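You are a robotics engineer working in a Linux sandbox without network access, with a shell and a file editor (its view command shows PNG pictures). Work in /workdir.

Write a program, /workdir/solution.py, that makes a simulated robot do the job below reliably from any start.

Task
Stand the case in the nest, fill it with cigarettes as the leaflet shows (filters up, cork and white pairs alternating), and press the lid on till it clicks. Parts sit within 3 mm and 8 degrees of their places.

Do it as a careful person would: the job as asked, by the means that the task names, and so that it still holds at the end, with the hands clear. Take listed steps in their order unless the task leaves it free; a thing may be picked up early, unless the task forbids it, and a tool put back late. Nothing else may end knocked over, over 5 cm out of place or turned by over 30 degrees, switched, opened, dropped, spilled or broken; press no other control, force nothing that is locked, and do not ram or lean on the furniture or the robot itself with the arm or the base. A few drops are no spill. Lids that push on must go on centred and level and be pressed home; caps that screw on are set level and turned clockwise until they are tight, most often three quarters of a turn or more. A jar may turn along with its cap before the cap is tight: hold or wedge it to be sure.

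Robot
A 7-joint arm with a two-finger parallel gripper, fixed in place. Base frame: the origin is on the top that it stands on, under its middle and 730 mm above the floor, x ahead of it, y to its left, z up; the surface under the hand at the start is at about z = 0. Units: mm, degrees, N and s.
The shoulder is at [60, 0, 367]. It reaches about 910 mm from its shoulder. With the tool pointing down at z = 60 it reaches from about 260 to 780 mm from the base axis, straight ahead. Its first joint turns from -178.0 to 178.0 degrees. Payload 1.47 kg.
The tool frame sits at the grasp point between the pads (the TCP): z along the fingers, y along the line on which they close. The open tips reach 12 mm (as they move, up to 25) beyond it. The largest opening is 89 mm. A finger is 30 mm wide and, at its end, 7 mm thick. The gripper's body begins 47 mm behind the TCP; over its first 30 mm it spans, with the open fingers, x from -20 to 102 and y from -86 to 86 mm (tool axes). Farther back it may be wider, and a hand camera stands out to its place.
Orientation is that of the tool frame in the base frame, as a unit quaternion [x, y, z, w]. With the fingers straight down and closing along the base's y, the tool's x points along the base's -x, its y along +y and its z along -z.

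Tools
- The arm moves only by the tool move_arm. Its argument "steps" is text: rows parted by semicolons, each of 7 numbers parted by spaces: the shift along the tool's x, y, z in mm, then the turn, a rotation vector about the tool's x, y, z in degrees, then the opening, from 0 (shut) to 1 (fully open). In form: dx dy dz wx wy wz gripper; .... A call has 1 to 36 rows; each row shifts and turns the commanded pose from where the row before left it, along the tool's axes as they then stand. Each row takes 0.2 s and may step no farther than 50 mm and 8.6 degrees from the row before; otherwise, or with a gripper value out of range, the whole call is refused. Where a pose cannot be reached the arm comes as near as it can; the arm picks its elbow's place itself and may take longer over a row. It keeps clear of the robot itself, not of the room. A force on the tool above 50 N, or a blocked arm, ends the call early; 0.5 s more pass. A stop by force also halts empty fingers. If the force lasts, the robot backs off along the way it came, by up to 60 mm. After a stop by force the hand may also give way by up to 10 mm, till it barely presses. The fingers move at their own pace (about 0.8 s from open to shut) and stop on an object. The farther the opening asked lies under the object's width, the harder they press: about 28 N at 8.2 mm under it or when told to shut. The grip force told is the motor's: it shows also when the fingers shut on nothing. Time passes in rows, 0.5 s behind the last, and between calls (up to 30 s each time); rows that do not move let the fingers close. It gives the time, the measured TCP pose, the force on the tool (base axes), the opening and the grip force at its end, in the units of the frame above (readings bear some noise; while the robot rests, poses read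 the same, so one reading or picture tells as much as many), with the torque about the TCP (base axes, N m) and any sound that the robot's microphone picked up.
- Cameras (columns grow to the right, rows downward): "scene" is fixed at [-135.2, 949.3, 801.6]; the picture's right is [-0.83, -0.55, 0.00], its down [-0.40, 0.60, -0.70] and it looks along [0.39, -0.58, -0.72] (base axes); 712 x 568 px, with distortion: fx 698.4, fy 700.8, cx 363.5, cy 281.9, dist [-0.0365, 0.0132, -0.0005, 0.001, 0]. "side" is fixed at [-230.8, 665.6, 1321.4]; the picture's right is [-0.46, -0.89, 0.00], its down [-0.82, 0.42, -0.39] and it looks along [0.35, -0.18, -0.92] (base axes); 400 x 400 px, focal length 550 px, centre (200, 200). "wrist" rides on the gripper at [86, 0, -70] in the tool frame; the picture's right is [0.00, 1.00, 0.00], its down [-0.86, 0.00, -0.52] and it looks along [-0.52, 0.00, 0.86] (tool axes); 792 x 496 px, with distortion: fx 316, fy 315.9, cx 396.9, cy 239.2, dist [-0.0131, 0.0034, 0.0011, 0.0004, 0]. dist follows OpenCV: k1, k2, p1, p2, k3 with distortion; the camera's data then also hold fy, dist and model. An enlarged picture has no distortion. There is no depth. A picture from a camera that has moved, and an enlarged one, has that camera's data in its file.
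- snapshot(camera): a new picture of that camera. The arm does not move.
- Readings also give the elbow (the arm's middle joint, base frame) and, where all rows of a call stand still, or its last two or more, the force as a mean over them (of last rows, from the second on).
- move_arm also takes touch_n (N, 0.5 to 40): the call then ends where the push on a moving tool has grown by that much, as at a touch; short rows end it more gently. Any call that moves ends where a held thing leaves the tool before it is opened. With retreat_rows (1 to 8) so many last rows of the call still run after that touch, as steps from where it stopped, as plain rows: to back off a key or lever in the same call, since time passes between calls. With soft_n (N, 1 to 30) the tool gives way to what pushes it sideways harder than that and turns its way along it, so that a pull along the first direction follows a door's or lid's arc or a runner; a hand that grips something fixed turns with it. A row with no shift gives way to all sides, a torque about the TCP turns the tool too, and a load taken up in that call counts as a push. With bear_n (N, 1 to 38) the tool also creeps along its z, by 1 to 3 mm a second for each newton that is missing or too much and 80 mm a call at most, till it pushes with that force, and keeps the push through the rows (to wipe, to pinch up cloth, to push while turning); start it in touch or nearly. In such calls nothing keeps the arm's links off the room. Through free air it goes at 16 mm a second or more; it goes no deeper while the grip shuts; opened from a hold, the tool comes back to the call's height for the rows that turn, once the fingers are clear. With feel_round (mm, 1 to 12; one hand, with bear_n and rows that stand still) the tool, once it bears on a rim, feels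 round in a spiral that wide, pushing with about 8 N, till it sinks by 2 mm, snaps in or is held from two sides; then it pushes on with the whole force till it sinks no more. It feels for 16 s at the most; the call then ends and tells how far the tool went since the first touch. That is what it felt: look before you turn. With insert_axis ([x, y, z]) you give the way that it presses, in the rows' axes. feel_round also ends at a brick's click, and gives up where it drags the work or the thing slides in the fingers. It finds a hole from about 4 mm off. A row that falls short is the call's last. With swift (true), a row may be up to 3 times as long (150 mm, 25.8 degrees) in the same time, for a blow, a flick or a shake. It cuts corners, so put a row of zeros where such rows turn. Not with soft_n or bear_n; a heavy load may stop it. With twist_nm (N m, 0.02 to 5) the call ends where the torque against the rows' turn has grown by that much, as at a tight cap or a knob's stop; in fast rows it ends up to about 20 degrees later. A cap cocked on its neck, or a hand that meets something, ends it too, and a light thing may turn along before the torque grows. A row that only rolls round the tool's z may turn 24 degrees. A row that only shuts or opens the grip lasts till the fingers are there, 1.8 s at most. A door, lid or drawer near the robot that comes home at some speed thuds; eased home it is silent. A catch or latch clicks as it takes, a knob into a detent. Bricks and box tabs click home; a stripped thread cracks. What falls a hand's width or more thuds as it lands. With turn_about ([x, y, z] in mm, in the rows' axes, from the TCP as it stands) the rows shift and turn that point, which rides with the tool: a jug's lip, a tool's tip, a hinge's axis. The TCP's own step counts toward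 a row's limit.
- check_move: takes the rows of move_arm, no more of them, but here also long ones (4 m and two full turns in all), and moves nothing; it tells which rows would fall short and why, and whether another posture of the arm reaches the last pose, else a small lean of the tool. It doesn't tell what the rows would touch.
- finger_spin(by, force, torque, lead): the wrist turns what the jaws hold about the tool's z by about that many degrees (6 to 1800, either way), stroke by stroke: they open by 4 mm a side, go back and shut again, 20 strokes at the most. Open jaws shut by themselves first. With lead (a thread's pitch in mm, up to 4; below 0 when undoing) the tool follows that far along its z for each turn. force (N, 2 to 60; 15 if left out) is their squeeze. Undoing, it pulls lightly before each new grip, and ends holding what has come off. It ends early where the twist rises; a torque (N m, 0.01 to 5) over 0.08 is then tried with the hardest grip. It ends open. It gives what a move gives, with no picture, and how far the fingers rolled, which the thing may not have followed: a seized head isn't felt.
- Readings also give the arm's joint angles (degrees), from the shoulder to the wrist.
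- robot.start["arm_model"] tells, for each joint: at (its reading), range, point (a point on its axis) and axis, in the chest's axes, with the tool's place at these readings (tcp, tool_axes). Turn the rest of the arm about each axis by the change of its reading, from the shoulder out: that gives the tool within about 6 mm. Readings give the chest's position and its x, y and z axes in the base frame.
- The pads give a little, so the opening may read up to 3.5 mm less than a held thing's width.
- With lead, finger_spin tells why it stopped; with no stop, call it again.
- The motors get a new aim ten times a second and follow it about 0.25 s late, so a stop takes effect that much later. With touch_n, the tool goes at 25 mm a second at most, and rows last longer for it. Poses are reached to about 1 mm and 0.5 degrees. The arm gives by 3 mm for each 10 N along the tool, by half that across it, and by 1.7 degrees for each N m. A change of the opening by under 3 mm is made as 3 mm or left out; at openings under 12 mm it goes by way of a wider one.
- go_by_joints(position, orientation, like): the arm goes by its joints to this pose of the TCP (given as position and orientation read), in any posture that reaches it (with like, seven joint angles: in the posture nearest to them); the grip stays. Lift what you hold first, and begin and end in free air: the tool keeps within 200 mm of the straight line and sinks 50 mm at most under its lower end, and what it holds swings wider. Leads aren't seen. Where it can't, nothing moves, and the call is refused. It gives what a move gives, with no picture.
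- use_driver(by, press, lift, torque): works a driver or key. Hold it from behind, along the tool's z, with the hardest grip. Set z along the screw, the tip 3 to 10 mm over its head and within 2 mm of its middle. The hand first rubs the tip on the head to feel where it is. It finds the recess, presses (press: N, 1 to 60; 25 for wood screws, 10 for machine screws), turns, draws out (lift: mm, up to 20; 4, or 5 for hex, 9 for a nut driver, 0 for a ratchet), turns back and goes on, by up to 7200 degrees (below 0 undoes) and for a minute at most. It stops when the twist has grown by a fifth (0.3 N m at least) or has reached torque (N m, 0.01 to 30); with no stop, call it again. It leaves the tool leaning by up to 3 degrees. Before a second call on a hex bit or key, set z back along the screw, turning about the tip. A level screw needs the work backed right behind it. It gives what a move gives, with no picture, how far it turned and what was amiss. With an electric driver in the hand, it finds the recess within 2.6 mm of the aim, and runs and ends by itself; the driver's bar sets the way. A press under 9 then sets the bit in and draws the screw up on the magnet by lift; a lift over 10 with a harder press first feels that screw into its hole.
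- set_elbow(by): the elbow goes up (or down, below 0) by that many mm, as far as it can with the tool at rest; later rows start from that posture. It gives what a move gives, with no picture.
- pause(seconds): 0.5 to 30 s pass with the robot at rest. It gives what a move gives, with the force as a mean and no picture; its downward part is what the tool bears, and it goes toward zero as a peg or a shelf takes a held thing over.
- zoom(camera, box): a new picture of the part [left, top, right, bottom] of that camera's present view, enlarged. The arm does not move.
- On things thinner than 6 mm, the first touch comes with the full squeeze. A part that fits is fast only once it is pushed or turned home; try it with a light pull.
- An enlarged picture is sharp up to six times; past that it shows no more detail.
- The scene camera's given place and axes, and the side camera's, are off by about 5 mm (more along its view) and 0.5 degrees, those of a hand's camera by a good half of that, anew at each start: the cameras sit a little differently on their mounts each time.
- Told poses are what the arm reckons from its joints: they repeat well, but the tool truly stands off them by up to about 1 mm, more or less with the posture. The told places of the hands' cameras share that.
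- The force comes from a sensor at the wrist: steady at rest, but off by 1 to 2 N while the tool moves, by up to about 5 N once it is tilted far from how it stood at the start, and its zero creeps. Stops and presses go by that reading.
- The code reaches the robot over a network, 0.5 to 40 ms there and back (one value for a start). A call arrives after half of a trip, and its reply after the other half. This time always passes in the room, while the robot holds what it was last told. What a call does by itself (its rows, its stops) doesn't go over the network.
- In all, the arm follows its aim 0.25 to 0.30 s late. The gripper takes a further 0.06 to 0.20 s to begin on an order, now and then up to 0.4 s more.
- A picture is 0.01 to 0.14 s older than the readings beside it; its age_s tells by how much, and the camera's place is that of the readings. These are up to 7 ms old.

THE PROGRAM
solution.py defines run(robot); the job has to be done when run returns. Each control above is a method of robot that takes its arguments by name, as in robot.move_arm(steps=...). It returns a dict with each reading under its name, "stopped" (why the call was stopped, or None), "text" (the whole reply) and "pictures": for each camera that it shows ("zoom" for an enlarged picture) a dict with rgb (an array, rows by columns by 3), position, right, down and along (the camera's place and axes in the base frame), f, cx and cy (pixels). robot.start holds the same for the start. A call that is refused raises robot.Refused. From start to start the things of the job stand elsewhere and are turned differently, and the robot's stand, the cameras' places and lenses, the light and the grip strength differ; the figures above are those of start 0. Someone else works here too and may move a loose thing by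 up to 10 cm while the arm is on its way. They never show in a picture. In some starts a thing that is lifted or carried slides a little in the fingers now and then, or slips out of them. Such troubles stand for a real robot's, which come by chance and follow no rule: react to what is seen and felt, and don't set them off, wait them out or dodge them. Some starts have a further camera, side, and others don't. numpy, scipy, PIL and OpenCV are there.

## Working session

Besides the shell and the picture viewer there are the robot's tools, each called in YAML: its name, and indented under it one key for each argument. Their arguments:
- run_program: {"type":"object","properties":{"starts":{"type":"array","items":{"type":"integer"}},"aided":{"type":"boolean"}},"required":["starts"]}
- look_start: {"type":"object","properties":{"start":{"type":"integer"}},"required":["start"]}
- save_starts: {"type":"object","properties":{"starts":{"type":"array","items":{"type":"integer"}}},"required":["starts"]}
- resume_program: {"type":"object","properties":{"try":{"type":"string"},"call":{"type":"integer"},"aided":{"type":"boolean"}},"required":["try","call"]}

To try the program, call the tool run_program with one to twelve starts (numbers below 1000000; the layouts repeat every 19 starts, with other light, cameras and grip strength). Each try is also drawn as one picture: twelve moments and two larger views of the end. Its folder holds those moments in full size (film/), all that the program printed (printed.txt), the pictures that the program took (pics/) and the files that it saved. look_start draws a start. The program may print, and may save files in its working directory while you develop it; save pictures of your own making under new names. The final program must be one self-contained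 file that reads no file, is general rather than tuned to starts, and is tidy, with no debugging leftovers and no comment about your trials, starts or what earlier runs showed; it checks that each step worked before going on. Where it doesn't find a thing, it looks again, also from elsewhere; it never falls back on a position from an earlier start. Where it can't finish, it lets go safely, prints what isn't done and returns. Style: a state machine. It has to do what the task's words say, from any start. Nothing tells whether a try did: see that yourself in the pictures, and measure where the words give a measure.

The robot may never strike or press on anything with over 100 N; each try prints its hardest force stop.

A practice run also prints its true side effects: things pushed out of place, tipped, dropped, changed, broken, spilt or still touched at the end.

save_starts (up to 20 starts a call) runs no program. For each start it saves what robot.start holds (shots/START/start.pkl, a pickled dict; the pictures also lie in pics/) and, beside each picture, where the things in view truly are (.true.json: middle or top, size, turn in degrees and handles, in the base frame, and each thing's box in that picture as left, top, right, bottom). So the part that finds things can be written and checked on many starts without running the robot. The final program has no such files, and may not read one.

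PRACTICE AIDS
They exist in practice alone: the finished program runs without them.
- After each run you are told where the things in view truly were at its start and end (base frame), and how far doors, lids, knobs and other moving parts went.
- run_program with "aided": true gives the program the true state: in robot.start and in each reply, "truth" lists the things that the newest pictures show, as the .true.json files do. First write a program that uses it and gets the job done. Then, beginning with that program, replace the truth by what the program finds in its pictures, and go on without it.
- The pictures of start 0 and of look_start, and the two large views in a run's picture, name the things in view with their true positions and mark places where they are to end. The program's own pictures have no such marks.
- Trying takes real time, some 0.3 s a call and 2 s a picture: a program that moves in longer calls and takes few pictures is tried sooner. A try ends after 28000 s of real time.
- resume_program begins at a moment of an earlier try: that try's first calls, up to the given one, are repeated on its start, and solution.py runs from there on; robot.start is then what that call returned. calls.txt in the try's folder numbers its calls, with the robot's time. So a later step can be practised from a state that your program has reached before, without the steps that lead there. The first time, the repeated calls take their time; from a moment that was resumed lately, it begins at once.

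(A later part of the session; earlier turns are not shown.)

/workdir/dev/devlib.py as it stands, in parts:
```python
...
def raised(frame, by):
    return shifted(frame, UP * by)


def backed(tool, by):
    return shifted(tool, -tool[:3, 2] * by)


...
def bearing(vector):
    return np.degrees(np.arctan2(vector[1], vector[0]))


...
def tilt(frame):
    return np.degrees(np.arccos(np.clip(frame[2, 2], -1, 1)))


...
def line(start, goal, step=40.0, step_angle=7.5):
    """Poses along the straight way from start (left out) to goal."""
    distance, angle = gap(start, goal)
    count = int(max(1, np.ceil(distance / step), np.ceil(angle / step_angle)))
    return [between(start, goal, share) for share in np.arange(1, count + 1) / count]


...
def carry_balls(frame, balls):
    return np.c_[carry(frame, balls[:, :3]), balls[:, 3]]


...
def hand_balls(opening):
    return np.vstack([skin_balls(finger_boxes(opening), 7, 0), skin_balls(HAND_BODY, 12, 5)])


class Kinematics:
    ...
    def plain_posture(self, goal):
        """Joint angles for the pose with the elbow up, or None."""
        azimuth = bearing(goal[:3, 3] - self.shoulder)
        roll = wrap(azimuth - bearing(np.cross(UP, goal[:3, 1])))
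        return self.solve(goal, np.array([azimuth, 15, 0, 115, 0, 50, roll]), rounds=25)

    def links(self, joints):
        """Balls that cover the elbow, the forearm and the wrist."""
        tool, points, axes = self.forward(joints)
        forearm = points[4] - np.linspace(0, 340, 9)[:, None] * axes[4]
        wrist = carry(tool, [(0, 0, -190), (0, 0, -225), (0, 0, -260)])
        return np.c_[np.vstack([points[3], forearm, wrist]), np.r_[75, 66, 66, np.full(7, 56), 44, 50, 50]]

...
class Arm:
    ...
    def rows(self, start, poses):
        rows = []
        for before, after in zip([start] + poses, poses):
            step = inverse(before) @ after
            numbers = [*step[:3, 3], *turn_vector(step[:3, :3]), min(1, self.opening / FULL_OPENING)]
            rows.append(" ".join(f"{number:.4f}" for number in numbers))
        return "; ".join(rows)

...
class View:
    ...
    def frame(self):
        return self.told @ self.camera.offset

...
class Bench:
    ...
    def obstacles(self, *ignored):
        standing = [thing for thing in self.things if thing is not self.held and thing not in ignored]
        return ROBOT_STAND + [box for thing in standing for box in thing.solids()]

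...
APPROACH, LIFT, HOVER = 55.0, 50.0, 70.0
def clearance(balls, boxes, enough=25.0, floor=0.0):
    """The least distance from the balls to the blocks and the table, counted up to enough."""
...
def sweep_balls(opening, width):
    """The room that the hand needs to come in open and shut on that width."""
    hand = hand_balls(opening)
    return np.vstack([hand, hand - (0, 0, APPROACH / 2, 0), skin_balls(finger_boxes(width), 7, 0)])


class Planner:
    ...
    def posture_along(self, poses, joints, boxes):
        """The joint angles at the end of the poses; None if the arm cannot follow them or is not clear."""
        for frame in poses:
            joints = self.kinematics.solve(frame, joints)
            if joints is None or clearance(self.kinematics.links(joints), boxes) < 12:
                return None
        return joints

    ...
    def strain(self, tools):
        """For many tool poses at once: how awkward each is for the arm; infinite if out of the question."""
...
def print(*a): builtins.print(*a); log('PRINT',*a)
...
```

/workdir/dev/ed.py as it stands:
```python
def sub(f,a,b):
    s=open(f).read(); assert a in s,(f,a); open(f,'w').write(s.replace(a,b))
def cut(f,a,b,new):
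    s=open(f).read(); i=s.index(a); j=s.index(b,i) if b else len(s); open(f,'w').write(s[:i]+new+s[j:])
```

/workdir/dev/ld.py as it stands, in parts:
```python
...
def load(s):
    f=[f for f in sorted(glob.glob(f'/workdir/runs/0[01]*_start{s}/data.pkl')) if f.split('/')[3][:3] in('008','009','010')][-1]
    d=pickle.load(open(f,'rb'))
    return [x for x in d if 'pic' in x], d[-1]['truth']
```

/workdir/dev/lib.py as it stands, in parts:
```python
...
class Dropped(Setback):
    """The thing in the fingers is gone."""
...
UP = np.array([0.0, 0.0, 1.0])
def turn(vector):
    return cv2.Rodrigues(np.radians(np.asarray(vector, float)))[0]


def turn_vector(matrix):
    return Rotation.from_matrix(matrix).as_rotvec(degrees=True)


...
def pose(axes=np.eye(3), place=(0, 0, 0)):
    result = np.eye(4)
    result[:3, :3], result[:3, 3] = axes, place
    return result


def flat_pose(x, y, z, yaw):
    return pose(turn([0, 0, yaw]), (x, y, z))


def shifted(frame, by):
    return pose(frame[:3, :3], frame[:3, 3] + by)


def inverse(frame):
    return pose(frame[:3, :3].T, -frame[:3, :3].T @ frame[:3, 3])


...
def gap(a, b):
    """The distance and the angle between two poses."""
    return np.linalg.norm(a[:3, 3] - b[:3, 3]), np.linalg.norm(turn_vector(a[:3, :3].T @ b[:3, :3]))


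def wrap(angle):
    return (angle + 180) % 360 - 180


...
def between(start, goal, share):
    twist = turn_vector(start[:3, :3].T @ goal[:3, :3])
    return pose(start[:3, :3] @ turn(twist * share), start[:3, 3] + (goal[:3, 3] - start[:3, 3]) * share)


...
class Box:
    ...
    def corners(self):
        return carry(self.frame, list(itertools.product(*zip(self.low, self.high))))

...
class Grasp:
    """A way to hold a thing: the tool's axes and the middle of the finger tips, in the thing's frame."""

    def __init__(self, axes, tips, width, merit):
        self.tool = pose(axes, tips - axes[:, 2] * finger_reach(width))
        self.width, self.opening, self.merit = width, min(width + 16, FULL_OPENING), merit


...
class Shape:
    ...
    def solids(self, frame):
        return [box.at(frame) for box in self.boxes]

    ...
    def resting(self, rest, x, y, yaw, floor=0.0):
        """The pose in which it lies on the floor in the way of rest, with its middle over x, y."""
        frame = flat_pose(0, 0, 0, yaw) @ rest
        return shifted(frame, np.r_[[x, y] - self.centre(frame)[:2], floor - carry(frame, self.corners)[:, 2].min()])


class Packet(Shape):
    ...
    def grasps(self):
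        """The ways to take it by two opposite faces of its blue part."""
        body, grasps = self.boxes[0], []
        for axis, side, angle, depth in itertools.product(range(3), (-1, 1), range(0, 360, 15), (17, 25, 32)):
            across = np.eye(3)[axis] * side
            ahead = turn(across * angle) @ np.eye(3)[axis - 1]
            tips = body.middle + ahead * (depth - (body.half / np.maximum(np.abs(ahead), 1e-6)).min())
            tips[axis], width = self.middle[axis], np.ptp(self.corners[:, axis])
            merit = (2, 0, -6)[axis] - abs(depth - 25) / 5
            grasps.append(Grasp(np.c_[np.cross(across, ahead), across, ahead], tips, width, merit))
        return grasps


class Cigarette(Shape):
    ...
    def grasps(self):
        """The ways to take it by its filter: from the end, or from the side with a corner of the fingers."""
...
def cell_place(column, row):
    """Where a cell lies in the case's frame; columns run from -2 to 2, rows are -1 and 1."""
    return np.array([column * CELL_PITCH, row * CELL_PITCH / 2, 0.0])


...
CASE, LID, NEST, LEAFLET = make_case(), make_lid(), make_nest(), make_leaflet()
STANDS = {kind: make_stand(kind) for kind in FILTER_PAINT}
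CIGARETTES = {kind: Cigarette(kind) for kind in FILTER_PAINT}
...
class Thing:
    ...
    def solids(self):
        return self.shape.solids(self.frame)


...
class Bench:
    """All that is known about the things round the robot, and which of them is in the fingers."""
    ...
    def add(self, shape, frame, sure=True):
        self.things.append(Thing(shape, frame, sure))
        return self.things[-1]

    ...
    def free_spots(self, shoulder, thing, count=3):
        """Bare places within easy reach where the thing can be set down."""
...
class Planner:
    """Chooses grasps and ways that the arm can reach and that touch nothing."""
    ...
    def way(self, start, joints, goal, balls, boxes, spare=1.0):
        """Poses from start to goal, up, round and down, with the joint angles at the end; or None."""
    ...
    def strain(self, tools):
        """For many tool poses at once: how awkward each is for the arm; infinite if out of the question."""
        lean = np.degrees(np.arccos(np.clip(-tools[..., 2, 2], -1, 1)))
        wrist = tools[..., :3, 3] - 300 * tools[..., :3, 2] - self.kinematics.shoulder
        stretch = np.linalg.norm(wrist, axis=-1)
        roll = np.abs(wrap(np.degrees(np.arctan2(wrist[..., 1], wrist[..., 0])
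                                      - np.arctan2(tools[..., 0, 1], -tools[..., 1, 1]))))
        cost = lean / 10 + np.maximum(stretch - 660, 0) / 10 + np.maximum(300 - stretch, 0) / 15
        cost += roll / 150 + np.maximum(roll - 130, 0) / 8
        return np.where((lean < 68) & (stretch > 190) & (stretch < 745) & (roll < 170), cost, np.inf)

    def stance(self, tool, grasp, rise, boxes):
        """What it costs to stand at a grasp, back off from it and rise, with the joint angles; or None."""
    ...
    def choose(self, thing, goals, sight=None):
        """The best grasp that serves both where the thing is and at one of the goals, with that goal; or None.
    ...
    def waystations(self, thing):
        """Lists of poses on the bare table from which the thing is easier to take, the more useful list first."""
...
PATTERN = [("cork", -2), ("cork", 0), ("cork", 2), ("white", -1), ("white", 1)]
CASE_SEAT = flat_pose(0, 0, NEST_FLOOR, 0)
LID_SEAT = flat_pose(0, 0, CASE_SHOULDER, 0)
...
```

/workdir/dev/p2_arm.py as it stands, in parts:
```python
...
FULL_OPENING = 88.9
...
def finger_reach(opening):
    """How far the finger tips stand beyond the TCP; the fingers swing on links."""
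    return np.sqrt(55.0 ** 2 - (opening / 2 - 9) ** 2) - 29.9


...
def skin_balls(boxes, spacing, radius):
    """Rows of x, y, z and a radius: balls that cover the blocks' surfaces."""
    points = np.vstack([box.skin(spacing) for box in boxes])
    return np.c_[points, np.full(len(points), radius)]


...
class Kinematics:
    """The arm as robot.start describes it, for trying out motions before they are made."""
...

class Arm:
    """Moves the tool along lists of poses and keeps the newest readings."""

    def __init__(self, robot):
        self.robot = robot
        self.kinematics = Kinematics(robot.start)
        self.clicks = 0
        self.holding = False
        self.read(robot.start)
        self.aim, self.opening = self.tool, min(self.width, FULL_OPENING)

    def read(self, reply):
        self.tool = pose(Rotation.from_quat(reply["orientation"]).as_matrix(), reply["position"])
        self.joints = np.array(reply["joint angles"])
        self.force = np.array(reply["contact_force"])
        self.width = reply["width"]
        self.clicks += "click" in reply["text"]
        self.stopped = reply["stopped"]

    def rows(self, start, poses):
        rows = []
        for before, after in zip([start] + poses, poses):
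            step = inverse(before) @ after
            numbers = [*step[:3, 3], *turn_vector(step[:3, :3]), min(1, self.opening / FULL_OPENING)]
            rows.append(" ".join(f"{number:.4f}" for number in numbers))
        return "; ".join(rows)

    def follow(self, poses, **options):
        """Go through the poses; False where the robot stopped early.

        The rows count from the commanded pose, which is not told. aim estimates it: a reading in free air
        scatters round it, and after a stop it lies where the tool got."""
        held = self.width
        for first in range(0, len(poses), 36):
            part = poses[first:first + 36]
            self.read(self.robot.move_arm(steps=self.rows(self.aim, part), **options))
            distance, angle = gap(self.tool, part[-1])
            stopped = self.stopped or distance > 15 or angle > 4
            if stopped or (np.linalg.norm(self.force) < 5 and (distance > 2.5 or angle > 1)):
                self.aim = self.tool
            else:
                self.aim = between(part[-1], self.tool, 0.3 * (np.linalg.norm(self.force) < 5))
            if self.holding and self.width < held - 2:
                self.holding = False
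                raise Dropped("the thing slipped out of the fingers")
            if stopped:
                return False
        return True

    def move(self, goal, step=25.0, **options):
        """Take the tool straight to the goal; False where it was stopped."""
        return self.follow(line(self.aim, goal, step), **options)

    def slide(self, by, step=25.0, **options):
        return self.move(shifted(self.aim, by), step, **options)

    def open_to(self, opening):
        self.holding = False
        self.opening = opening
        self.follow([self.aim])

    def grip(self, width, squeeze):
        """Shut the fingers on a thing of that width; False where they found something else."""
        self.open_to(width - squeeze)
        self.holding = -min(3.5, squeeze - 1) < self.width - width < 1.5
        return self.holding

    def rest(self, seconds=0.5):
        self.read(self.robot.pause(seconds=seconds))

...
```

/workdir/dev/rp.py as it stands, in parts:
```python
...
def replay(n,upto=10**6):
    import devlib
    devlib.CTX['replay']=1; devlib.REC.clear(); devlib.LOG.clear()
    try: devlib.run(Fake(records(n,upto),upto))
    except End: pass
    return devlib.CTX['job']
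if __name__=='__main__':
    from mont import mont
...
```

```bash
cd /workdir/dev; cat > why.py <<'E'
import sys,rp,collections
from devlib import *
def why(j,thing):
    P=j.planner; boxes=j.bench.obstacles(thing); c=collections.Counter(); rows=[]
    for g in thing.shape.grasps:
        tool=thing.frame@g.tool; st=P.strain(tool)
        own=clearance(carry_balls(g.tool,hand_balls(g.opening)),thing.shape.boxes,floor=-np.inf)
        if not np.isfinite(st): c['strain']+=1; continue
        if own<=3: c['own']+=1; continue
        sweep=carry_balls(tool,sweep_balls(g.opening,g.width)); room=clearance(sweep,boxes,enough=10)
        if room<=.6: c['room']+=1; rows.append((room,'room',g.width,180-tilt(tool),bearing(tool[:3,0]),int(np.argmin([clearance(sweep,[b],floor=-99) for b in boxes])))); continue
        J=P.kinematics.plain_posture(tool)
        if J is None: c['posture']+=1; rows.append((room,'posture',g.width,180-tilt(tool),bearing(tool[:3,0]))); continue
        a=P.posture_along(line(tool,backed(tool,APPROACH)),J,boxes); b=P.posture_along(line(tool,raised(tool,LIFT)),J,boxes)
        k='ok' if a is not None and b is not None else 'along'; c[k]+=1; rows.append((room,k,g.width,180-tilt(tool),bearing(tool[:3,0]),J.round(),a is None,b is None,clearance(P.kinematics.links(J),boxes)))
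    print(c)
    for r in sorted(rows,key=lambda r:-r[0])[:8]: print([round(float(x),1) if isinstance(x,float) else x for x in r])
if __name__=='__main__':
    j=rp.replay(sys.argv[1],int(sys.argv[2])); why(j,getattr(j.bench,sys.argv[3]))
E
python why.py 015_start7 31 case & python why.py 015_start3 32 case > /tmp/w3; wait; cat /tmp/w3; python rp.py 015_start7 "[3,5,7,8,29,31]" 3 520
```

```text
seat_case: the case cannot be taken
calls 32 cpu 31 mem 248
Counter({'strain': 375, 'room': 57})
[-1.3, 'room', 72.5, 15.2, -64.6, 0]
[-1.3, 'room', 72.5, 15.2, 115.4, 0]
[-2.4, 'room', 72.5, 30.2, 115.5, 26]
[-2.4, 'room', 72.5, 30.2, -64.5, 26]
[-2.9, 'room', 72.5, 60.2, 115.9, 0]
[-3.2, 'room', 72.5, 60.2, 115.9, 28]
[-3.3, 'room', 72.5, 30.2, -64.5, 0]
[-3.3, 'room', 72.5, 30.2, 115.5, 0]
seat_case: the case cannot be taken
calls 33 cpu 31 mem 247
Counter({'strain': 384, 'room': 42, 'posture': 6})
[10, 'posture', 34.8, 15.6, 3.4]
[10, 'posture', 34.8, 15.6, 3.4]
[10, 'posture', 34.8, 15.6, 3.4]
[10, 'posture', 34.8, 15.6, -176.6]
[10, 'posture', 34.8, 15.6, -176.6]
[10, 'posture', 34.8, 15.6, -176.6]
[0.6, 'room', 72.5, 14.6, -86.5, 28]
[0.6, 'room', 72.5, 14.6, 93.5, 28]
```

View /tmp/m.jpg

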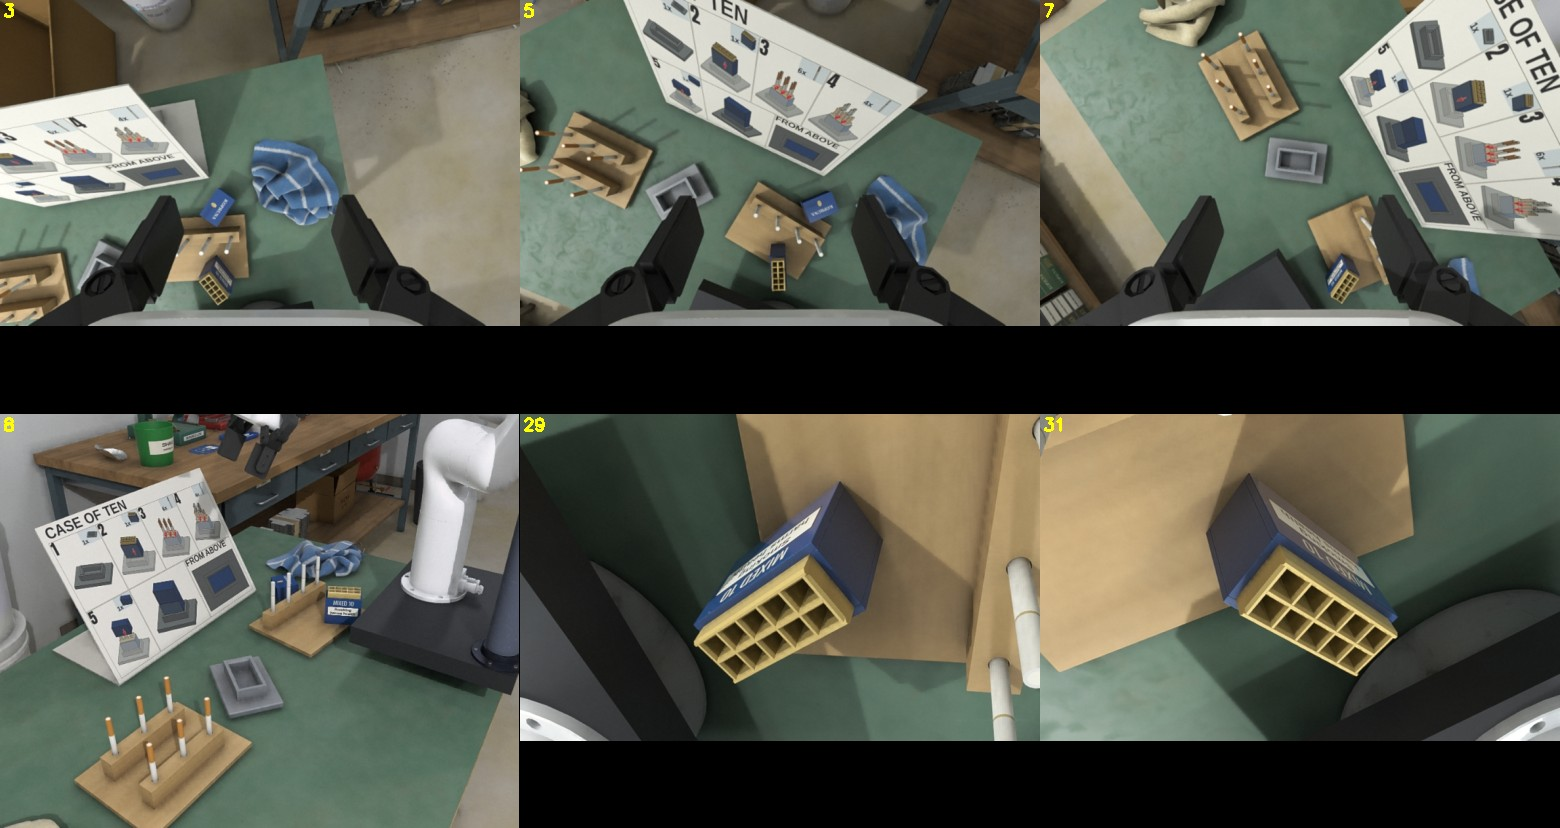

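```bash
cd /workdir/dev; cat ld.py; ls /workdir/shots | head -30 | tr '\n' ' '; python - <<'E'
from ld import load
d,t=load(5); 
for x in (t if isinstance(t,list) else t.items()): 
    s=str(x)
    if 'tipped' not in s: print(s[:260])
E
python - <<'E'
import pickle,glob,numpy as np
for s in range(19):
    try: st=pickle.load(open(f'/workdir/shots/{s}/start.pkl','rb'))
    except Exception as e: print(s,e); continue
    print(s,st['chest position'],np.round(st['arm_model']['point'][0],1),np.round(st['pictures']['scene']['position']),end=' | ')
E
```

```text
import pickle,glob
def load(s):
    f=[f for f in sorted(glob.glob(f'/workdir/runs/0[01]*_start{s}/data.pkl')) if f.split('/')[3][:3] in('008','009','010')][-1]
    d=pickle.load(open(f,'rb'))
    return [x for x in d if 'pic' in x], d[-1]['truth']
0 1 10 11 12 13 14 15 16 17 18 2 3 4 5 6 7 8 9 ('packing nest', {'name': 'packing nest', 'centre': [504.0, 165.0, 18.0], 'size': [140.0, 96.0, 36.0], 'yaw': -13.0, 'tilt': 0, 'foot_top_z': [0.0, 36.0]})
('cigarette case', {'name': 'cigarette case', 'centre': [365.0, -145.0, 18.0], 'size': [73.0, 35.0, 72.0], 'yaw': 17.0, 'tilt': 90, 'foot_top_z': [0.0, 35.0]})
('case lid', {'name': 'case lid', 'centre': [344.0, 54.0, 29.0], 'size': [72.0, 35.0, 48.0], 'yaw': -107.0, 'tilt': 90, 'foot_top_z': [11.0, 46.0]})
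('case leaflet', {'name': 'case leaflet', 'centre': [701.0, -5.0, 133.0], 'size': [420.0, 193.0, 265.0], 'yaw': -136.0, 'tilt': 0, 'foot_top_z': [0.0, 265.0]})
('white tip stand', {'name': 'white tip stand', 'centre': [340.0, 27.0, 23.0], 'size': [210.0, 160.0, 46.0], 'yaw': -142.0, 'tilt': 0, 'foot_top_z': [0.0, 46.0]})
('cork tip stand', {'name': 'cork tip stand', 'centre': [658.0, 347.0, 23.0], 'size': [210.0, 160.0, 46.0], 'yaw': -138.0, 'tilt': 0, 'foot_top_z': [0.0, 46.0]})
0 [0.0, 0.0, 367.1] [60.  0.  0.] [-135.  949.  802.] | 1 [-0.1, 0.0, 367.0] [60.  0.  0.] [-198.  866. 1179.] | 2 [-0.0, -0.1, 367.0] [60.  0.  0.] [ 537. 1012.  980.] | 3 [0.1, -0.1, 366.8] [60.  0.  0.] [ 892. -408.  736.] | 4 [0.1, 0.1, 367.1] [60.  0.  0.] [-218.  781.  825.] | 5 [0.1, -0.1, 366.9] [60.  0.  0.] [443. 905. 713.] | 6 [0.1, -0.1, 366.9] [60.  0.  0.] [ 548.  921. 1104.] | 7 [0.1, 0.1, 367.1] [60.  0.  0.] [-158.  947.  606.] | 8 [0.1, -0.1, 366.8] [60.  0.  0.] [626. 728. 716.] | 9 [-0.2, 0.0, 366.8] [60.  0.  0.] [ 659.  958. 1000.] | 10 [0.1, -0.0, 366.9] [60.  0.  0.] [979.  74. 737.] | 11 [-0.0, 0.0, 367.2] [60.  0.  0.] [690. 736. 792.] | 12 [0.2, 0.1, 366.9] [60.  0.  0.] [1.174e+03 1.000e+00 6.760e+02] | 13 [-0.2, 0.0, 367.0] [60.  0.  0.] [-85. 995. 696.] | 14 [0.0, -0.3, 367.2] [60.  0.  0.] [  68. 1045.  746.] | 15 [-0.0, -0.1, 367.1] [60.  0.  0.] [ 913. -410.  758.] | 16 [0.2, 0.1, 366.9] [60.  0.  0.] [ 541. 1169.  799.] | 17 [0.0, 0.0, 366.9] [60.  0.  0.] [ 760. 1202.  990.] | 18 [-0.1, -0.1, 367.1] [60.  0.  0.] [724. -33. 746.] | 
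```

```bash
cd /workdir/dev; python - <<'E'
from ed import sub,cut
f='p1_geometry.py'
sub(f,'''def shifted(frame, by):''','''def levelled(frame, z):
    """The pose stood upright at that height."""
    return flat_pose(*frame[:2, 3], z, bearing(frame[:3, 0]))


def shifted(frame, by):''')

f='p2_arm.py'
s=open(f).read()
a=s.index('class Arm:'); b=s.index('    def move(self')
s=s[:a]+'''class Arm:
    """Moves the tool along lists of poses and keeps the newest readings."""

    def __init__(self, robot):
        self.robot = robot
        self.kinematics = Kinematics(robot.start)
        self.clicks = 0
        self.held_width = None
        self.read(robot.start)
        self.aim, self.opening = self.tool, min(self.width, FULL_OPENING)
        self.trail = []

    def read(self, reply):
        self.tool = pose(Rotation.from_quat(reply["orientation"]).as_matrix(), reply["position"])
        self.joints = np.array(reply["joint angles"])
        self.force = np.array(reply["contact_force"])
        self.width = reply["width"]
        self.stopped = reply["stopped"]
        self.clicks += any(sound in str(reply.get("heard")) for sound in ("snap", "click"))

    def rows(self, poses):
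        rows = []
        for before, after in zip([self.aim] + poses, poses):
            step = inverse(before) @ after
            numbers = [*step[:3, 3], *turn_vector(step[:3, :3]), min(1, self.opening / FULL_OPENING)]
            rows.append(" ".join(f"{number:.4f}" for number in numbers))
        return "; ".join(rows)

    def follow(self, poses, **options):
        """Go through the poses; False where the robot stopped early.

        The rows count from the commanded pose, which is not told. aim estimates it: a reading in free air
        scatters round it, and after a stop it lies where the tool got."""
        while poses:
            poses = line(self.aim, poses[0], 48, 8.4) + poses[1:]
            part, poses = poses[:36], poses[36:]
            self.read(self.robot.move_arm(steps=self.rows(part), **options))
            distance, angle = gap(self.tool, part[-1])
            stopped = self.stopped or distance > 15 or angle > 4
            free = np.linalg.norm(self.force) < 5
            if stopped or (free and (distance > 2.5 or angle > 1)):
                self.aim = self.tool
            else:
                self.aim = between(part[-1], self.tool, 0.3 * free)
            if self.held_width:
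                self.check_hold(stopped)
            if stopped:
                return False
        return True

    def check_hold(self, wait):
        """Raise Dropped if the fingers have closed on nothing; wait gives them the time to do so."""
        if wait:
            self.rest()
        if self.width < self.held_width - 1.8:
            self.held_width = None
            raise Dropped("the thing slipped out of the fingers")

'''+s[b:]
open(f,'w').write(s)
sub(f,"        self.trail = []\n","")
sub(f,'''        self.holding = False
        self.opening = opening''','''        self.held_width, self.opening = None, opening''')
sub(f,'''        self.holding = -min(3.5, squeeze - 1) < self.width - width < 1.5
        return self.holding''','''        if -min(3.5, squeeze - 1) < self.width - width < 1.5:
            self.held_width = self.width
        return bool(self.held_width)''')

f='p3_shapes.py'
sub(f,'''    def __init__(self, axes, tips, width, merit):
        self.tool = pose(axes, tips - axes[:, 2] * finger_reach(width))
        self.width, self.opening, self.merit = width, min(width + 16, FULL_OPENING), merit''','''    def __init__(self, axes, tips, width, merit, play=16):
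        self.tool = pose(axes, tips - axes[:, 2] * finger_reach(width))
        self.width, self.opening, self.merit = width, min(width + play, FULL_OPENING), merit''')
s=open(f).read()
a=s.index("        for axis, side, angle, depth in itertools"); b=s.index("        return grasps",a)
s=s[:a]+'''        for axis, side, angle in itertools.product(range(3), (-1, 1), np.arange(0, 360, 7.5)):
            across, width = np.eye(3)[axis] * side, np.ptp(self.corners[:, axis])
            ahead = turn(across * angle) @ np.eye(3)[axis - 1]
            axes = np.c_[np.cross(across, ahead), across, ahead]
            for depth, aside, play in itertools.product((17, 25, 32), (0, -9, 9), (16, 8)):
                tips = body.middle + ahead * (depth - (body.half / np.maximum(np.abs(ahead), 1e-6)).min()) + axes[:, 0] * aside
                tips[axis] = self.middle[axis]
                merit = (2, 0, -6)[axis] - abs(depth - 25) / 5 - abs(aside) / 3 - (16 - play) / 2
                grasps.append(Grasp(axes, tips, width, merit, play))
'''+s[b:]
open(f,'w').write(s)
sub('p6_planner.py','(stretch > 190) & (stretch < 745)','(stretch > 170) & (stretch < 750)')
E
cat > t_plan.py <<'E'
"""planner on true and randomised layouts: python t_plan.py first last nrandom"""
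import sys,pickle,time,types,collections
from lib import *
from ld import load
np.set_printoptions(precision=0,suppress=True,linewidth=200)
class FG:
    ticks=np.arange(-950,951,10.); grid=np.stack(np.meshgrid(ticks,ticks,[0.],indexing='ij'),-1)[:,:,0]
    def __init__(s,c): s.bare=np.maximum(0,330-np.linalg.norm(s.grid-c,axis=-1))
    def depth(s,p): return 0
def setup(s):
    _,t=load(s); st=pickle.load(open(f'/workdir/shots/{s}/start.pkl','rb'))
    arm=types.SimpleNamespace(kinematics=Kinematics(st)); b=Bench(); P=Planner(arm,b)
    fp=lambda n:flat_pose(*t[n]['centre'][:2],0,t[n]['yaw'])
    b.nest=b.add(NEST,fp('packing nest'))
    if 'case leaflet' in t: b.leaflet=b.add(LEAFLET,fp('case leaflet')@pose(place=(0,-96,0)))
    b.stands=[b.add(STANDS[k],fp(k+' tip stand')) for k in STANDS if k+' tip stand' in t]
    b.cigarettes=[b.add(CIGARETTES[x.shape.name.split()[0]],x.frame@sl) for x in b.stands for sl in x.shape.slots]
    b.ground=FG(b.nest.centre*(1,1,0)); return t,b,P
def rand_pose(b,shape,near,rng,upright):
    for _ in range(500):
        xy=near[:2]+rng.uniform(-70,70,2); rest=shape.rests[0 if upright else 1]
        on=[x for x in b.stands if x.solids()[0].distance(np.r_[xy,5])<15]
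        f=shape.resting(rest,*xy,rng.uniform(0,360),11.1 if on else 0)
        sk=carry_balls(f,skin_balls(shape.boxes,7,0)); bx=[x for x in b.obstacles() if not any(x.high[2]==11 and x.half[0]==105 for _ in [0])]
        if clearance(sk,bx,floor=-9)>8 and 225<np.hypot(*xy)<800: return f
def solve(P,thing,goal,sight=None):
    steps=[]
    for k in range(3):
        p=P.choose(thing,[goal@tw for tw in thing.shape.twins],sight)
        if p: thing.frame=p[1]; return steps+[p]
        for goals in P.waystations(thing):
            p=P.choose(thing,goals)
            if p: break
        if not p: return None
        thing.frame=p[1]; steps.append(p)
if __name__=='__main__':
  C=collections.Counter()
  for s in range(int(sys.argv[1]),int(sys.argv[2])):
    rng=np.random.default_rng(s); out=[]
    for k in range(int(sys.argv[3])+1):
        t,b,P=setup(s); t0=time.time()
        def true(shape,n):
            x=t[n]; return shape.resting(shape.rests[x['tilt']>45],*x['centre'][:2],x['yaw']+180*rng.integers(2),min(11.1,x['foot_top_z'][0]+(11 if 5<x['tilt']<85 else 0)))
        b.case=b.add(CASE,true(CASE,'cigarette case') if not k else rand_pose(b,CASE,np.array(t['cigarette case']['centre']),rng,rng.random()<.65))
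        b.lid=b.add(LID,true(LID,'case lid') if not k else rand_pose(b,LID,np.array(t['case lid']['centre']),rng,False))
        c0,l0=(b.case.centre,tilt(b.case.frame),bearing(b.case.frame[:3,0])),(b.lid.centre,bearing(b.lid.frame[:3,2]))
        r=solve(P,b.case,b.nest.frame@CASE_SEAT); b.case.frame=b.nest.frame@CASE_SEAT; tc=time.time()-t0
        if not r: print('  case fail',s,k,c0)
        bad=0
        for (kind,col),row in itertools.product(PATTERN,(-1,1)):
            c=next(x for x in b.cigarettes if x.shape.kind==kind and x.frame[2,3]<12); seat=b.case.frame@pose(place=cell_place(col,row)+UP*4)
            if not k: bad+=not P.choose(c,[raised(seat,40)@tw for tw in c.shape.twins])
            c.frame=seat
        t0=time.time(); q=solve(P,b.lid,b.case.frame@LID_SEAT)
        if not q: print('  lid fail',s,k,l0)
        out.append(f"{len(r) if r else 'X'}{len(q) if q else 'X'}"+'!'*bad+(f'({tc:.0f}/{time.time()-t0:.0f}s)' if max(tc,time.time()-t0)>8 else '')); C['c',len(r or [])]+=1; C['l',len(q or [])]+=1
    print(s,*out,flush=True)
  print(sorted(C.items()))
E
sh build.sh; (OPENBLAS_NUM_THREADS=1 python t_plan.py 0 9 8 > /tmp/a 2>&1 & OPENBLAS_NUM_THREADS=1 python t_plan.py 9 19 8 > /tmp/b 2>&1; wait); cat /tmp/a /tmp/b
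```

```text
  lid fail 0 1 (array([412.,  49.,  17.]), np.float64(-139.25558795404083))
  case fail 0 6 (array([231., 252.,  29.]), np.float64(90.0), np.float64(179.07217037554284))
  case fail 0 7 (array([169., 267.,  17.]), np.float64(90.0), np.float64(-6.769785576116097))
0 11 1X 11 21 21 11 X1 X1 21
1 11 12 11 11 11 12 12 11 11
  case fail 2 6 (array([ 224., -123.,   17.]), np.float64(90.0), np.float64(-6.521996449764496))
2 11 12 12 12 12 11 X1 12 13
  case fail 3 0 (array([308., 724.,  47.]), np.float64(8.537736462515939e-07), np.float64(-177.00000000000003))
  case fail 3 1 (array([299., 721.,  47.]), np.float64(0.0), np.float64(57.50600926934828))
  case fail 3 2 (array([298., 736.,  47.]), np.float64(0.0), np.float64(-94.37839657482232))
  case fail 3 7 (array([311., 732.,  29.]), np.float64(90.0), np.float64(71.33389690087186))
3 X2 X2 X1 21 11 22 12 X2 11
  case fail 4 2 (array([244., 177.,  29.]), np.float64(90.0), np.float64(-93.78963247138421))
  lid fail 4 3 (array([305.,  17.,  17.]), np.float64(-166.4181005550462))
  lid fail 4 6 (array([285.,  27.,  17.]), np.float64(159.8015257316406))
4 11 11 X1 1X 11 12 1X 11 11
5 21 11 12 21 11 11 22 11 22
6 13(1/10s) 11 21 22 12 22 31 22 11
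  case fail 7 0 (array([217.,  72.,  47.]), np.float64(0.0), np.float64(25.000000000000004))
  case fail 7 1 (array([218.,  79.,  29.]), np.float64(90.0), np.float64(-1.6198979636186461))
  lid fail 7 4 (array([371.,  43.,  17.]), np.float64(25.978791520881053))
  case fail 7 5 (array([219., 104.,  29.]), np.float64(90.0), np.float64(81.51245377097186))
  lid fail 7 5 (array([379.,  92.,  17.]), np.float64(177.39627055741425))
  lid fail 7 7 (array([391.,  33.,  17.]), np.float64(124.0865533757803))
  case fail 7 8 (array([235.,  91.,  29.]), np.float64(90.0), np.float64(66.20018274348882))
  lid fail 7 8 (array([401., -31.,  17.]), np.float64(21.805270939150162))
7 X1 X2 11 11 1X XX 12 1X XX
8 22 32 12 12 12 12 31 12 12
[(('c', 0), 12), (('c', 1), 52), (('c', 2), 14), (('c', 3), 3), (('l', 0), 7), (('l', 1), 41), (('l', 2), 31), (('l', 3), 2)]
9 11 11 21 12 12 22 12 22 11
10 13(0/10s) 13(0/10s) 21 13(0/11s) 11 21 11 21 12
11 11 11 12 12 12 11 32 22 12
12 32 12 21 13 32 12 11 22 13
  lid fail 13 1 (array([422., 268.,  17.]), np.float64(96.38989458731176))
  lid fail 13 4 (array([379., 339.,  17.]), np.float64(45.05152736620624))
  lid fail 13 5 (array([344., 300.,  28.]), np.float64(31.92278777261276))
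  lid fail 13 6 (array([368., 341.,  17.]), np.float64(-91.03656393310678))
  lid fail 13 7 (array([358., 344.,  17.]), np.float64(-156.09404128832463))
13 11 1X 11 21 1X 3X 2X 1X 11
  lid fail 14 0 (array([240., 252.,  28.]), np.float64(-121.0))
  lid fail 14 4 (array([202., 192.,  28.]), np.float64(-167.59774363727723))
14 1X 11 11 21 1X 21 11 11 12
  lid fail 15 0 (array([306., 719.,  28.]), np.float64(-115.0))
15 1X 22 12 11 11 22 12 21 12
16 11 12 11 11 12 12 12 22 11
17 12 11 22 12 11 12 12 11 12
  case fail 18 2 (array([172., 765.,  17.]), np.float64(90.0), np.float64(-75.24257685414078))
  case fail 18 5 (array([103., 778.,  36.]), np.float64(8.537736462515939e-07), np.float64(95.23608106157683))
18 12 22 X2 12 12 X2 21 12 12
[(('c', 0), 2), (('c', 1), 64), (('c', 2), 20), (('c', 3), 4), (('l', 0), 8), (('l', 1), 35), (('l', 2), 42), (('l', 3), 5)]
```

```bash
cd /workdir/dev; cat > why2.py <<'E'
import sys,collections
from t_plan import *
def why(P,b,thing):
    boxes=b.obstacles(thing); c=collections.Counter(); rows=[]
    for g in thing.shape.grasps:
        tool=thing.frame@g.tool; st=P.strain(tool)
        if not np.isfinite(st): c['strain']+=1; continue
        own=clearance(carry_balls(g.tool,hand_balls(g.opening)),thing.shape.boxes,floor=-np.inf)
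        if own<=3: c['own']+=1; continue
        sweep=carry_balls(tool,sweep_balls(g.opening,g.width)); room=clearance(sweep,boxes,enough=10)
        if room<=.6: c['room']+=1; rows.append((room,'room',g.width,180-tilt(tool),bearing(tool[:3,0]),int(np.argmin([clearance(sweep,[b],floor=-99) for b in boxes])))); continue
        J=P.kinematics.plain_posture(tool)
        if J is None: c['posture']+=1; rows.append((room,'posture',g.width,180-tilt(tool),bearing(tool[:3,0]))); continue
        a=P.posture_along(line(tool,backed(tool,APPROACH)),J,boxes); b_=P.posture_along(line(tool,raised(tool,LIFT)),J,boxes)
        k='ok' if a is not None and b_ is not None else 'along'; c[k]+=1; rows.append((room+20*(k=='ok')+10,k,g.width,180-tilt(tool),bearing(tool[:3,0]),J.round(),a is None,b_ is None,clearance(P.kinematics.links(J),boxes)))
    print(c); seen=set()
    for r in sorted(rows,key=lambda r:-r[0]):
        key=(r[1],r[2],round(r[3]/10))
        if key not in seen and len(seen)<5: seen.add(key); print('   ',[round(float(x),1) if isinstance(x,float) else x for x in r])
for s,n,xyz,rest,yaw in eval(sys.argv[1]):
    t,b,P=setup(s); sh={'c':CASE,'l':LID}[n]
    th=b.add(sh,sh.resting(sh.rests[rest],*xyz[:2],yaw,xyz[2]))
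    if n=='l':
        b.things=[x for x in b.things if x not in b.cigarettes]
    print(s,n,xyz,yaw); why(P,b,th)
E
python why2.py "[(3,'c',(308,724,11.1),0,3),(7,'c',(217,72,11.1),0,25),(14,'l',(240,252,11.1),1,-31),(15,'l',(306,719,11.1),1,-25),(13,'l',(422,268,0),1,186),(13,'l',(358,344,0),1,-66),(7,'l',(391,33,0),1,214)]"; python - <<'E'
from ld import load
for s in (13,14,15):
    _,t=load(s); print(s,[(n,x['centre'],x['yaw'],x['tilt']) for n,x in t.items() if 'tipped' not in n and 'centre' in x and 'yaw' in x])
E
```

```text
3 c (308, 724, 11.1) 3
Counter({'strain': 4560, 'room': 524, 'posture': 88, 'own': 12})
    [10, 'posture', 34.8, 7.5, 3.0]
    [10, 'posture', 34.8, 22.5, 3.0]
    [2.2, 'posture', 72.5, 7.5, -87.0]
    [1.9, 'posture', 34.8, 30.0, 3.0]
    [0.4, 'room', 72.5, 15.0, -87.0, 30]
7 c (217, 72, 11.1) 25
Counter({'strain': 4290, 'room': 868, 'posture': 18, 'own': 6, 'along': 2})
    [11.0, 'along', 72.5, 15.0, 115.0, array([  35.,   -2.,  -15.,  177.,   68.,   16., -162.]), True, True, 25.0]
    [11.0, 'along', 72.5, 15.0, -65.0, array([ 35.,  -2., -15., 177.,  68.,  16.,  18.]), True, True, 25.0]
    [10, 'posture', 34.8, 0.0, 25.0]
    [6.0, 'posture', 34.8, 7.5, 25.0]
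    [0.5, 'room', 72.5, 22.5, -65.0, 0]
14 l (240, 252, 11.1) -31
Counter({'strain': 4188, 'room': 617, 'ok': 209, 'posture': 170})
    [40, 'ok', 48.0, 22.5, 149.0, array([ 73.,  17., -12., 153., -60.,  22., -29.]), False, False, 25.0]
    [40, 'ok', 48.0, 15.0, 149.0, array([  39.,   17.,   12.,  154.,   46.,   16., -143.]), False, False, 25.0]
    [40, 'ok', 48.0, 30.0, 149.0, array([  34.,   20.,    7.,  148.,   52.,   33., -158.]), False, False, 25.0]
    [40, 'ok', 48.0, 37.5, 149.0, array([  30.,   24.,    5.,  144.,   52.,   42., -162.]), False, False, 25.0]
    [34.8, 'ok', 72.5, 7.5, 59.0, array([ 55.,  17.,  -0., 155.,  -2.,  15.,  -3.]), False, False, 25.0]
15 l (306, 719, 11.1) -25
Counter({'strain': 5014, 'room': 170})
    [0.1, 'room', 72.5, 7.5, 65.0, 10]
    [-1.5, 'room', 72.5, 22.5, 65.0, 10]
    [-2.2, 'room', 72.5, 30.0, 65.0, 10]
    [-3.0, 'room', 72.5, 37.5, 65.0, 10]
    [-4.3, 'room', 72.5, 52.5, 65.0, 10]
13 l (422, 268, 0) 186
Counter({'strain': 3852, 'room': 868, 'ok': 264, 'posture': 200})
    [40, 'ok', 72.5, 7.5, 96.0, array([ 41.,  33.,  -4., 128., -10.,  24., -48.]), False, False, 25.0]
    [40, 'ok', 72.5, 0.0, 96.0, array([ 37.,  32.,   0., 131.,  -0.,  17., -59.]), False, False, 25.0]
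    [40, 'ok', 72.5, 30.0, 96.0, array([  -4.,   38.,   33.,  133.,   62.,   10., -135.]), False, False, 25.0]
    [40, 'ok', 72.5, 37.5, 96.0, array([  -6.,   39.,   31.,  132.,   73.,   18., -149.]), False, False, 25.0]
    [40, 'ok', 72.5, 52.5, 96.0, array([  -7.,   41.,   22.,  129.,   80.,   39., -163.]), False, False, 25.0]
13 l (358, 344, 0) -66
Counter({'strain': 3856, 'room': 694, 'ok': 484, 'posture': 150})
    [40, 'ok', 72.5, 0.0, -156.0, array([  49.,   33.,    0.,  130.,   -0.,   18., -155.]), False, False, 25.0]
    [40, 'ok', 72.5, 7.5, -156.0, array([  47.,   35.,    2.,  123.,    4.,   29., -160.]), False, False, 25.0]
    [40, 'ok', 72.5, 22.5, -156.0, array([  44.,   43.,    1.,  107.,    9.,   52., -166.]), False, False, 25.0]
    [40, 'ok', 72.5, 30.0, -156.0, array([  43.,   48.,    1.,   97.,   10.,   64., -167.]), False, False, 23.9]
    [40, 'ok', 48.0, 30.0, 114.0, array([ 65.,  40.,  -6., 112., -27.,  49., -33.]), False, False, 25.0]
7 l (391, 33, 0) 214
Counter({'strain': 3816, 'room': 1017, 'posture': 236, 'ok': 115})
    [40, 'ok', 72.5, 15.0, 124.0, array([  -6.,   23.,    8.,  147.,   28.,   20., -149.]), False, False, 25.0]
    [40, 'ok', 48.0, 7.5, -146.0, array([ 10.,  22.,  -3., 149.,  -8.,  16., 161.]), False, False, 25.0]
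    [40, 'ok', 48.0, 22.5, -146.0, array([ 13.,  28.,  -2., 135., -13.,  38., 168.]), False, False, 25.0]
    [39.9, 'ok', 72.5, 67.5, 124.0, array([ -23.,   56.,    3.,  103.,   31.,   84., -166.]), False, False, 25.0]
    [39.1, 'ok', 72.5, 60.0, 124.0, array([ -21.,   51.,    3.,  109.,   31.,   76., -166.]), False, False, 25.0]
13 [('packing nest', [227.0, 472.0, 18.0], 25.0, 0), ('cigarette case', [378.0, 184.0, 43.0], -12.0, 11), (('cork-tipped cigarette', (225.0, 730.0, 61.0)), [225.0, 730.0, 61.0], 90.0, 0), (('cork-tipped cigarette', (225.0, 675.0, 61.0)), [225.0, 675.0, 61.0], 90.0, 0), (('cork-tipped cigarette', (225.0, 620.0, 61.0)), [225.0, 620.0, 61.0], 90.0, 0), (('cork-tipped cigarette', (305.0, 730.0, 61.0)), [305.0, 730.0, 61.0], 90.0, 0), (('cork-tipped cigarette', (305.0, 675.0, 61.0)), [305.0, 675.0, 61.0], 90.0, 0), (('cork-tipped cigarette', (305.0, 620.0, 61.0)), [305.0, 620.0, 61.0], 90.0, 0), (('white-tipped cigarette', (301.0, 263.0, 61.0)), [301.0, 263.0, 61.0], 98.0, 0), (('white-tipped cigarette', (308.0, 214.0, 61.0)), [308.0, 214.0, 61.0], 98.0, 0), (('white-tipped cigarette', (316.0, 164.0, 61.0)), [316.0, 164.0, 61.0], 98.0, 0), (('white-tipped cigarette', (323.0, 115.0, 61.0)), [323.0, 115.0, 61.0], 98.0, 0), ('case lid', [378.0, 281.0, 23.0], -156.0, 90), ('white tip stand', [272.0, 183.0, 23.0], -82.0, 0), ('case leaflet', [533.0, 523.0, 133.0], -91.0, 0), ('cork tip stand', [265.0, 675.0, 23.0], -90.0, 0)]
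14 [('packing nest', [315.0, 407.0, 18.0], 54.0, 0), ('cigarette case', [372.0, 188.0, 43.0], 161.0, 10), (('cork-tipped cigarette', (225.0, 730.0, 61.0)), [225.0, 730.0, 61.0], 90.0, 0), (('cork-tipped cigarette', (225.0, 675.0, 61.0)), [225.0, 675.0, 61.0], 90.0, 0), (('cork-tipped cigarette', (225.0, 620.0, 61.0)), [225.0, 620.0, 61.0], 90.0, 0), (('cork-tipped cigarette', (305.0, 730.0, 61.0)), [305.0, 730.0, 61.0], 90.0, 0), (('cork-tipped cigarette', (305.0, 675.0, 61.0)), [305.0, 675.0, 61.0], 90.0, 0), (('cork-tipped cigarette', (305.0, 620.0, 61.0)), [305.0, 620.0, 61.0], 90.0, 0), (('white-tipped cigarette', (305.0, 275.0, 61.0)), [305.0, 275.0, 61.0], 90.0, 0), (('white-tipped cigarette', (305.0, 225.0, 61.0)), [305.0, 225.0, 61.0], 90.0, 0), (('white-tipped cigarette', (305.0, 175.0, 61.0)), [305.0, 175.0, 61.0], 90.0, 0), (('white-tipped cigarette', (305.0, 125.0, 61.0)), [305.0, 125.0, 61.0], 90.0, 0), ('case lid', [240.0, 252.0, 29.0], 149.0, 90), ('white tip stand', [265.0, 200.0, 23.0], -90.0, 0), ('case leaflet', [559.0, 463.0, 133.0], -92.0, 0), ('cork tip stand', [265.0, 675.0, 23.0], -90.0, 0)]
15 [('packing nest', [256.0, 391.0, 18.0], -74.0, 0), ('cigarette case', [167.0, 690.0, 36.0], 79.0, 0), (('cork-tipped cigarette', (333.0, 127.0, 61.0)), [333.0, 127.0, 61.0], -88.0, 0), (('cork-tipped cigarette', (331.0, 182.0, 61.0)), [331.0, 182.0, 61.0], -88.0, 0), (('cork-tipped cigarette', (329.0, 237.0, 61.0)), [329.0, 237.0, 61.0], -88.0, 0), (('cork-tipped cigarette', (253.0, 125.0, 61.0)), [253.0, 125.0, 61.0], -88.0, 0), (('cork-tipped cigarette', (251.0, 180.0, 61.0)), [251.0, 180.0, 61.0], -88.0, 0), (('cork-tipped cigarette', (249.0, 235.0, 61.0)), [249.0, 235.0, 61.0], -88.0, 0), (('white-tipped cigarette', (245.0, 575.0, 61.0)), [245.0, 575.0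, 61.0], -90.0, 0), (('white-tipped cigarette', (245.0, 625.0, 61.0)), [245.0, 625.0, 61.0], -90.0, 0), (('white-tipped cigarette', (245.0, 675.0, 61.0)), [245.0, 675.0, 61.0], -90.0, 0), (('white-tipped cigarette', (245.0, 725.0, 61.0)), [245.0, 725.0, 61.0], -90.0, 0), ('case lid', [306.0, 719.0, 29.0], 155.0, 90), ('case leaflet', [-7.0, 446.0, 133.0], 88.0, 0), ('white tip stand', [285.0, 650.0, 23.0], 90.0, 0), ('cork tip stand', [291.0, 181.0, 23.0], 92.0, 0)]
```

```bash
cd /workdir/dev; cat > why3.py <<'E'
import sys,collections
from t_plan import *
import lib
for s,n,xyz,rest,yaw in eval(sys.argv[1]):
    t,b,P=setup(s); sh={'c':CASE,'l':LID}[n]
    th=b.add(sh,sh.resting(sh.rests[rest],*xyz[:2],yaw,xyz[2])); goal=b.nest.frame@CASE_SEAT
    if n=='l':
        b.things=[x for x in b.things if x not in b.cigarettes]; b.add(CASE,goal); goal=goal@LID_SEAT
    C=collections.Counter(); st,way=P.stance,P.way
    def st2(tool,g,rise,boxes): r=st(tool,g,rise,boxes); C['pick' if rise==LIFT else 'place',bool(r)]+=1; return r
    def way2(*a): r=way(*a); C['way',bool(r)]+=1; return r
    P.stance,P.way=st2,way2
    print(s,n,xyz,yaw,b.free_spots(P.kinematics.shoulder,th))
    for k in range(3):
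      for i,goals in enumerate([[goal@tw for tw in sh.twins]]+P.waystations(th)):
        C.clear(); t0=time.time(); p=P.choose(th,goals); print('  ',i,len(goals),bool(p),dict(C),f'{time.time()-t0:.1f}s', (p[0].width,p[1][:3,3],round(tilt(p[1])),round(bearing(p[1][:3,2]))) if p else '')
        if p: th.frame=p[1]; break
      if not p or i==0: break
E
python why3.py "[(14,'l',(240,252,11.1),1,-31),(13,'l',(422,268,0),1,186),(7,'l',(391,33,0),1,214)]"
```

```text
14 l (240, 252, 11.1) -31 [array([110., 470.,   0.]), array([100., 390.,   0.]), array([190., 470.,   0.])]
   0 2 False {('pick', False): 96} 0.2s 
   1 36 False {('pick', False): 96} 0.2s 
   2 24 True {('pick', False): 114, ('pick', True): 11, ('place', True): 1, ('way', True): 1} 0.3s (np.float64(72.5), array([122., 400.,  17.]), 90, -156)
   0 2 False {('pick', False): 252} 0.3s 
   1 36 False {('pick', False): 252} 0.4s 
   2 24 True {('pick', False): 4, ('pick', True): 2, ('place', True): 7, ('way', True): 2} 0.1s (np.float64(72.5), array([132., 480.,  17.]), 90, -156)
   0 2 False {('pick', False): 252} 0.4s 
   1 36 False {('pick', False): 252} 0.4s 
   2 24 True {('pick', True): 1, ('place', True): 8, ('way', True): 1, ('place', False): 3} 0.1s (np.float64(72.5), array([ 91., 484.,  17.]), 90, -36)
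13 l (422, 268, 0) 186 [array([ 20., 480.,   0.]), array([ 50., 400.,   0.]), array([ 40., 560.,   0.])]
   0 2 False {('pick', False): 252} 0.3s 
   1 36 False {('pick', False): 252} 0.3s 
   2 24 True {('pick', True): 2, ('place', False): 3, ('place', True): 8, ('way', True): 1} 0.1s (np.float64(72.5), array([ 64., 561.,  17.]), 90, -178)
   0 2 False {('pick', False): 252} 0.4s 
   1 36 False {('pick', False): 252} 0.4s 
   2 24 True {('pick', True): 2, ('place', True): 8, ('way', True): 1, ('place', False): 6} 0.1s (np.float64(72.5), array([ 60., 573.,  17.]), 90, -148)
   0 2 False {('pick', False): 252} 0.4s 
   1 36 False {('pick', False): 252} 0.5s 
   2 24 True {('pick', True): 1, ('place', True): 6, ('way', True): 1, ('place', False): 4} 0.1s (np.float64(72.5), array([ 40., 494.,  17.]), 90, -145)
7 l (391, 33, 0) 214 [array([ 60., 420.,   0.]), array([ 80., 500.,   0.]), array([ 60., 340.,   0.])]
   0 2 False {('pick', False): 248, ('pick', True): 4, ('place', False): 8} 0.3s 
   1 36 False {('pick', False): 248, ('pick', True): 4, ('place', False): 120} 0.5s 
   2 24 True {('pick', False): 23, ('pick', True): 4, ('place', True): 7, ('way', True): 2} 0.2s (np.float64(72.5), array([ 81., 352.,  17.]), 90, -150)
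   0 2 False {('pick', False): 252} 0.5s 
   1 36 False {('pick', False): 252} 0.5s 
   2 24 True {('pick', False): 12, ('pick', True): 4, ('place', True): 21, ('way', True): 2, ('place', False): 4} 0.2s (np.float64(72.5), array([ 81., 352.,  17.]), 90, -150)
   0 2 False {('pick', False): 252} 0.5s 
   1 36 False {('pick', False): 252} 0.5s 
   2 24 True {('pick', False): 12, ('pick', True): 4, ('place', True): 21, ('way', True): 2, ('place', False): 4} 0.2s (np.float64(72.5), array([ 81., 352.,  17.]), 90, -150)
```

```bash
cd /workdir/dev; cat > why4.py <<'E'
from t_plan import *
t,b,P=setup(13); th=b.add(LID,LID.resting(LID.rests[1],60,480,0,0)); b.things=[x for x in b.things if x not in b.cigarettes]
boxes=b.obstacles(th)
for yaw in range(0,360,30):
  th.frame=LID.resting(LID.rests[1],60,480,yaw,0); out=[]
  for lean in (22.5,37.5,52.5,67.5):
    o=''
    for g in LID.grasps:
        tool=th.frame@g.tool
        if g.width>70 and g.merit==2 and abs(180-tilt(tool)-lean)<1 and g.tool[2,2]<0:
            room=clearance(carry_balls(tool,sweep_balls(g.opening,g.width)),boxes,enough=10); J=P.kinematics.plain_posture(tool)
            o+='s' if not np.isfinite(P.strain(tool)) else 'r' if room<.6 else 'p' if J is None else 'a' if not P.stance(tool,g,LIFT,boxes) else '+'
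    out.append(o)
  print('top bearing rel. radial',round(wrap(bearing(th.frame[:3,2])-90)),out)
E
python why4.py
```

```text
top bearing rel. radial -180 ['sp', 'sp', 'sp', 'sr']
top bearing rel. radial -150 ['pp', 'pp', 'rp', 'rr']
top bearing rel. radial -120 ['pp', 'r+', 'r+', 'rr']
top bearing rel. radial -90 ['r+', 'r+', 'rr', 'rr']
top bearing rel. radial -60 ['++', '++', 'r+', 'rr']
top bearing rel. radial -30 ['++', '++', 'ra', 'ss']
top bearing rel. radial 0 ['+s', '+s', 'ss', 'ss']
top bearing rel. radial 30 ['++', '++', 'ra', 'ss']
top bearing rel. radial 60 ['aa', 'aa', 'ra', 'rr']
top bearing rel. radial 90 ['aa', 'aa', 'ra', 'rr']
top bearing rel. radial 120 ['pp', 'aa', 'ra', 'rr']
top bearing rel. radial 150 ['pp', 'pp', 'rp', 'rr']
```

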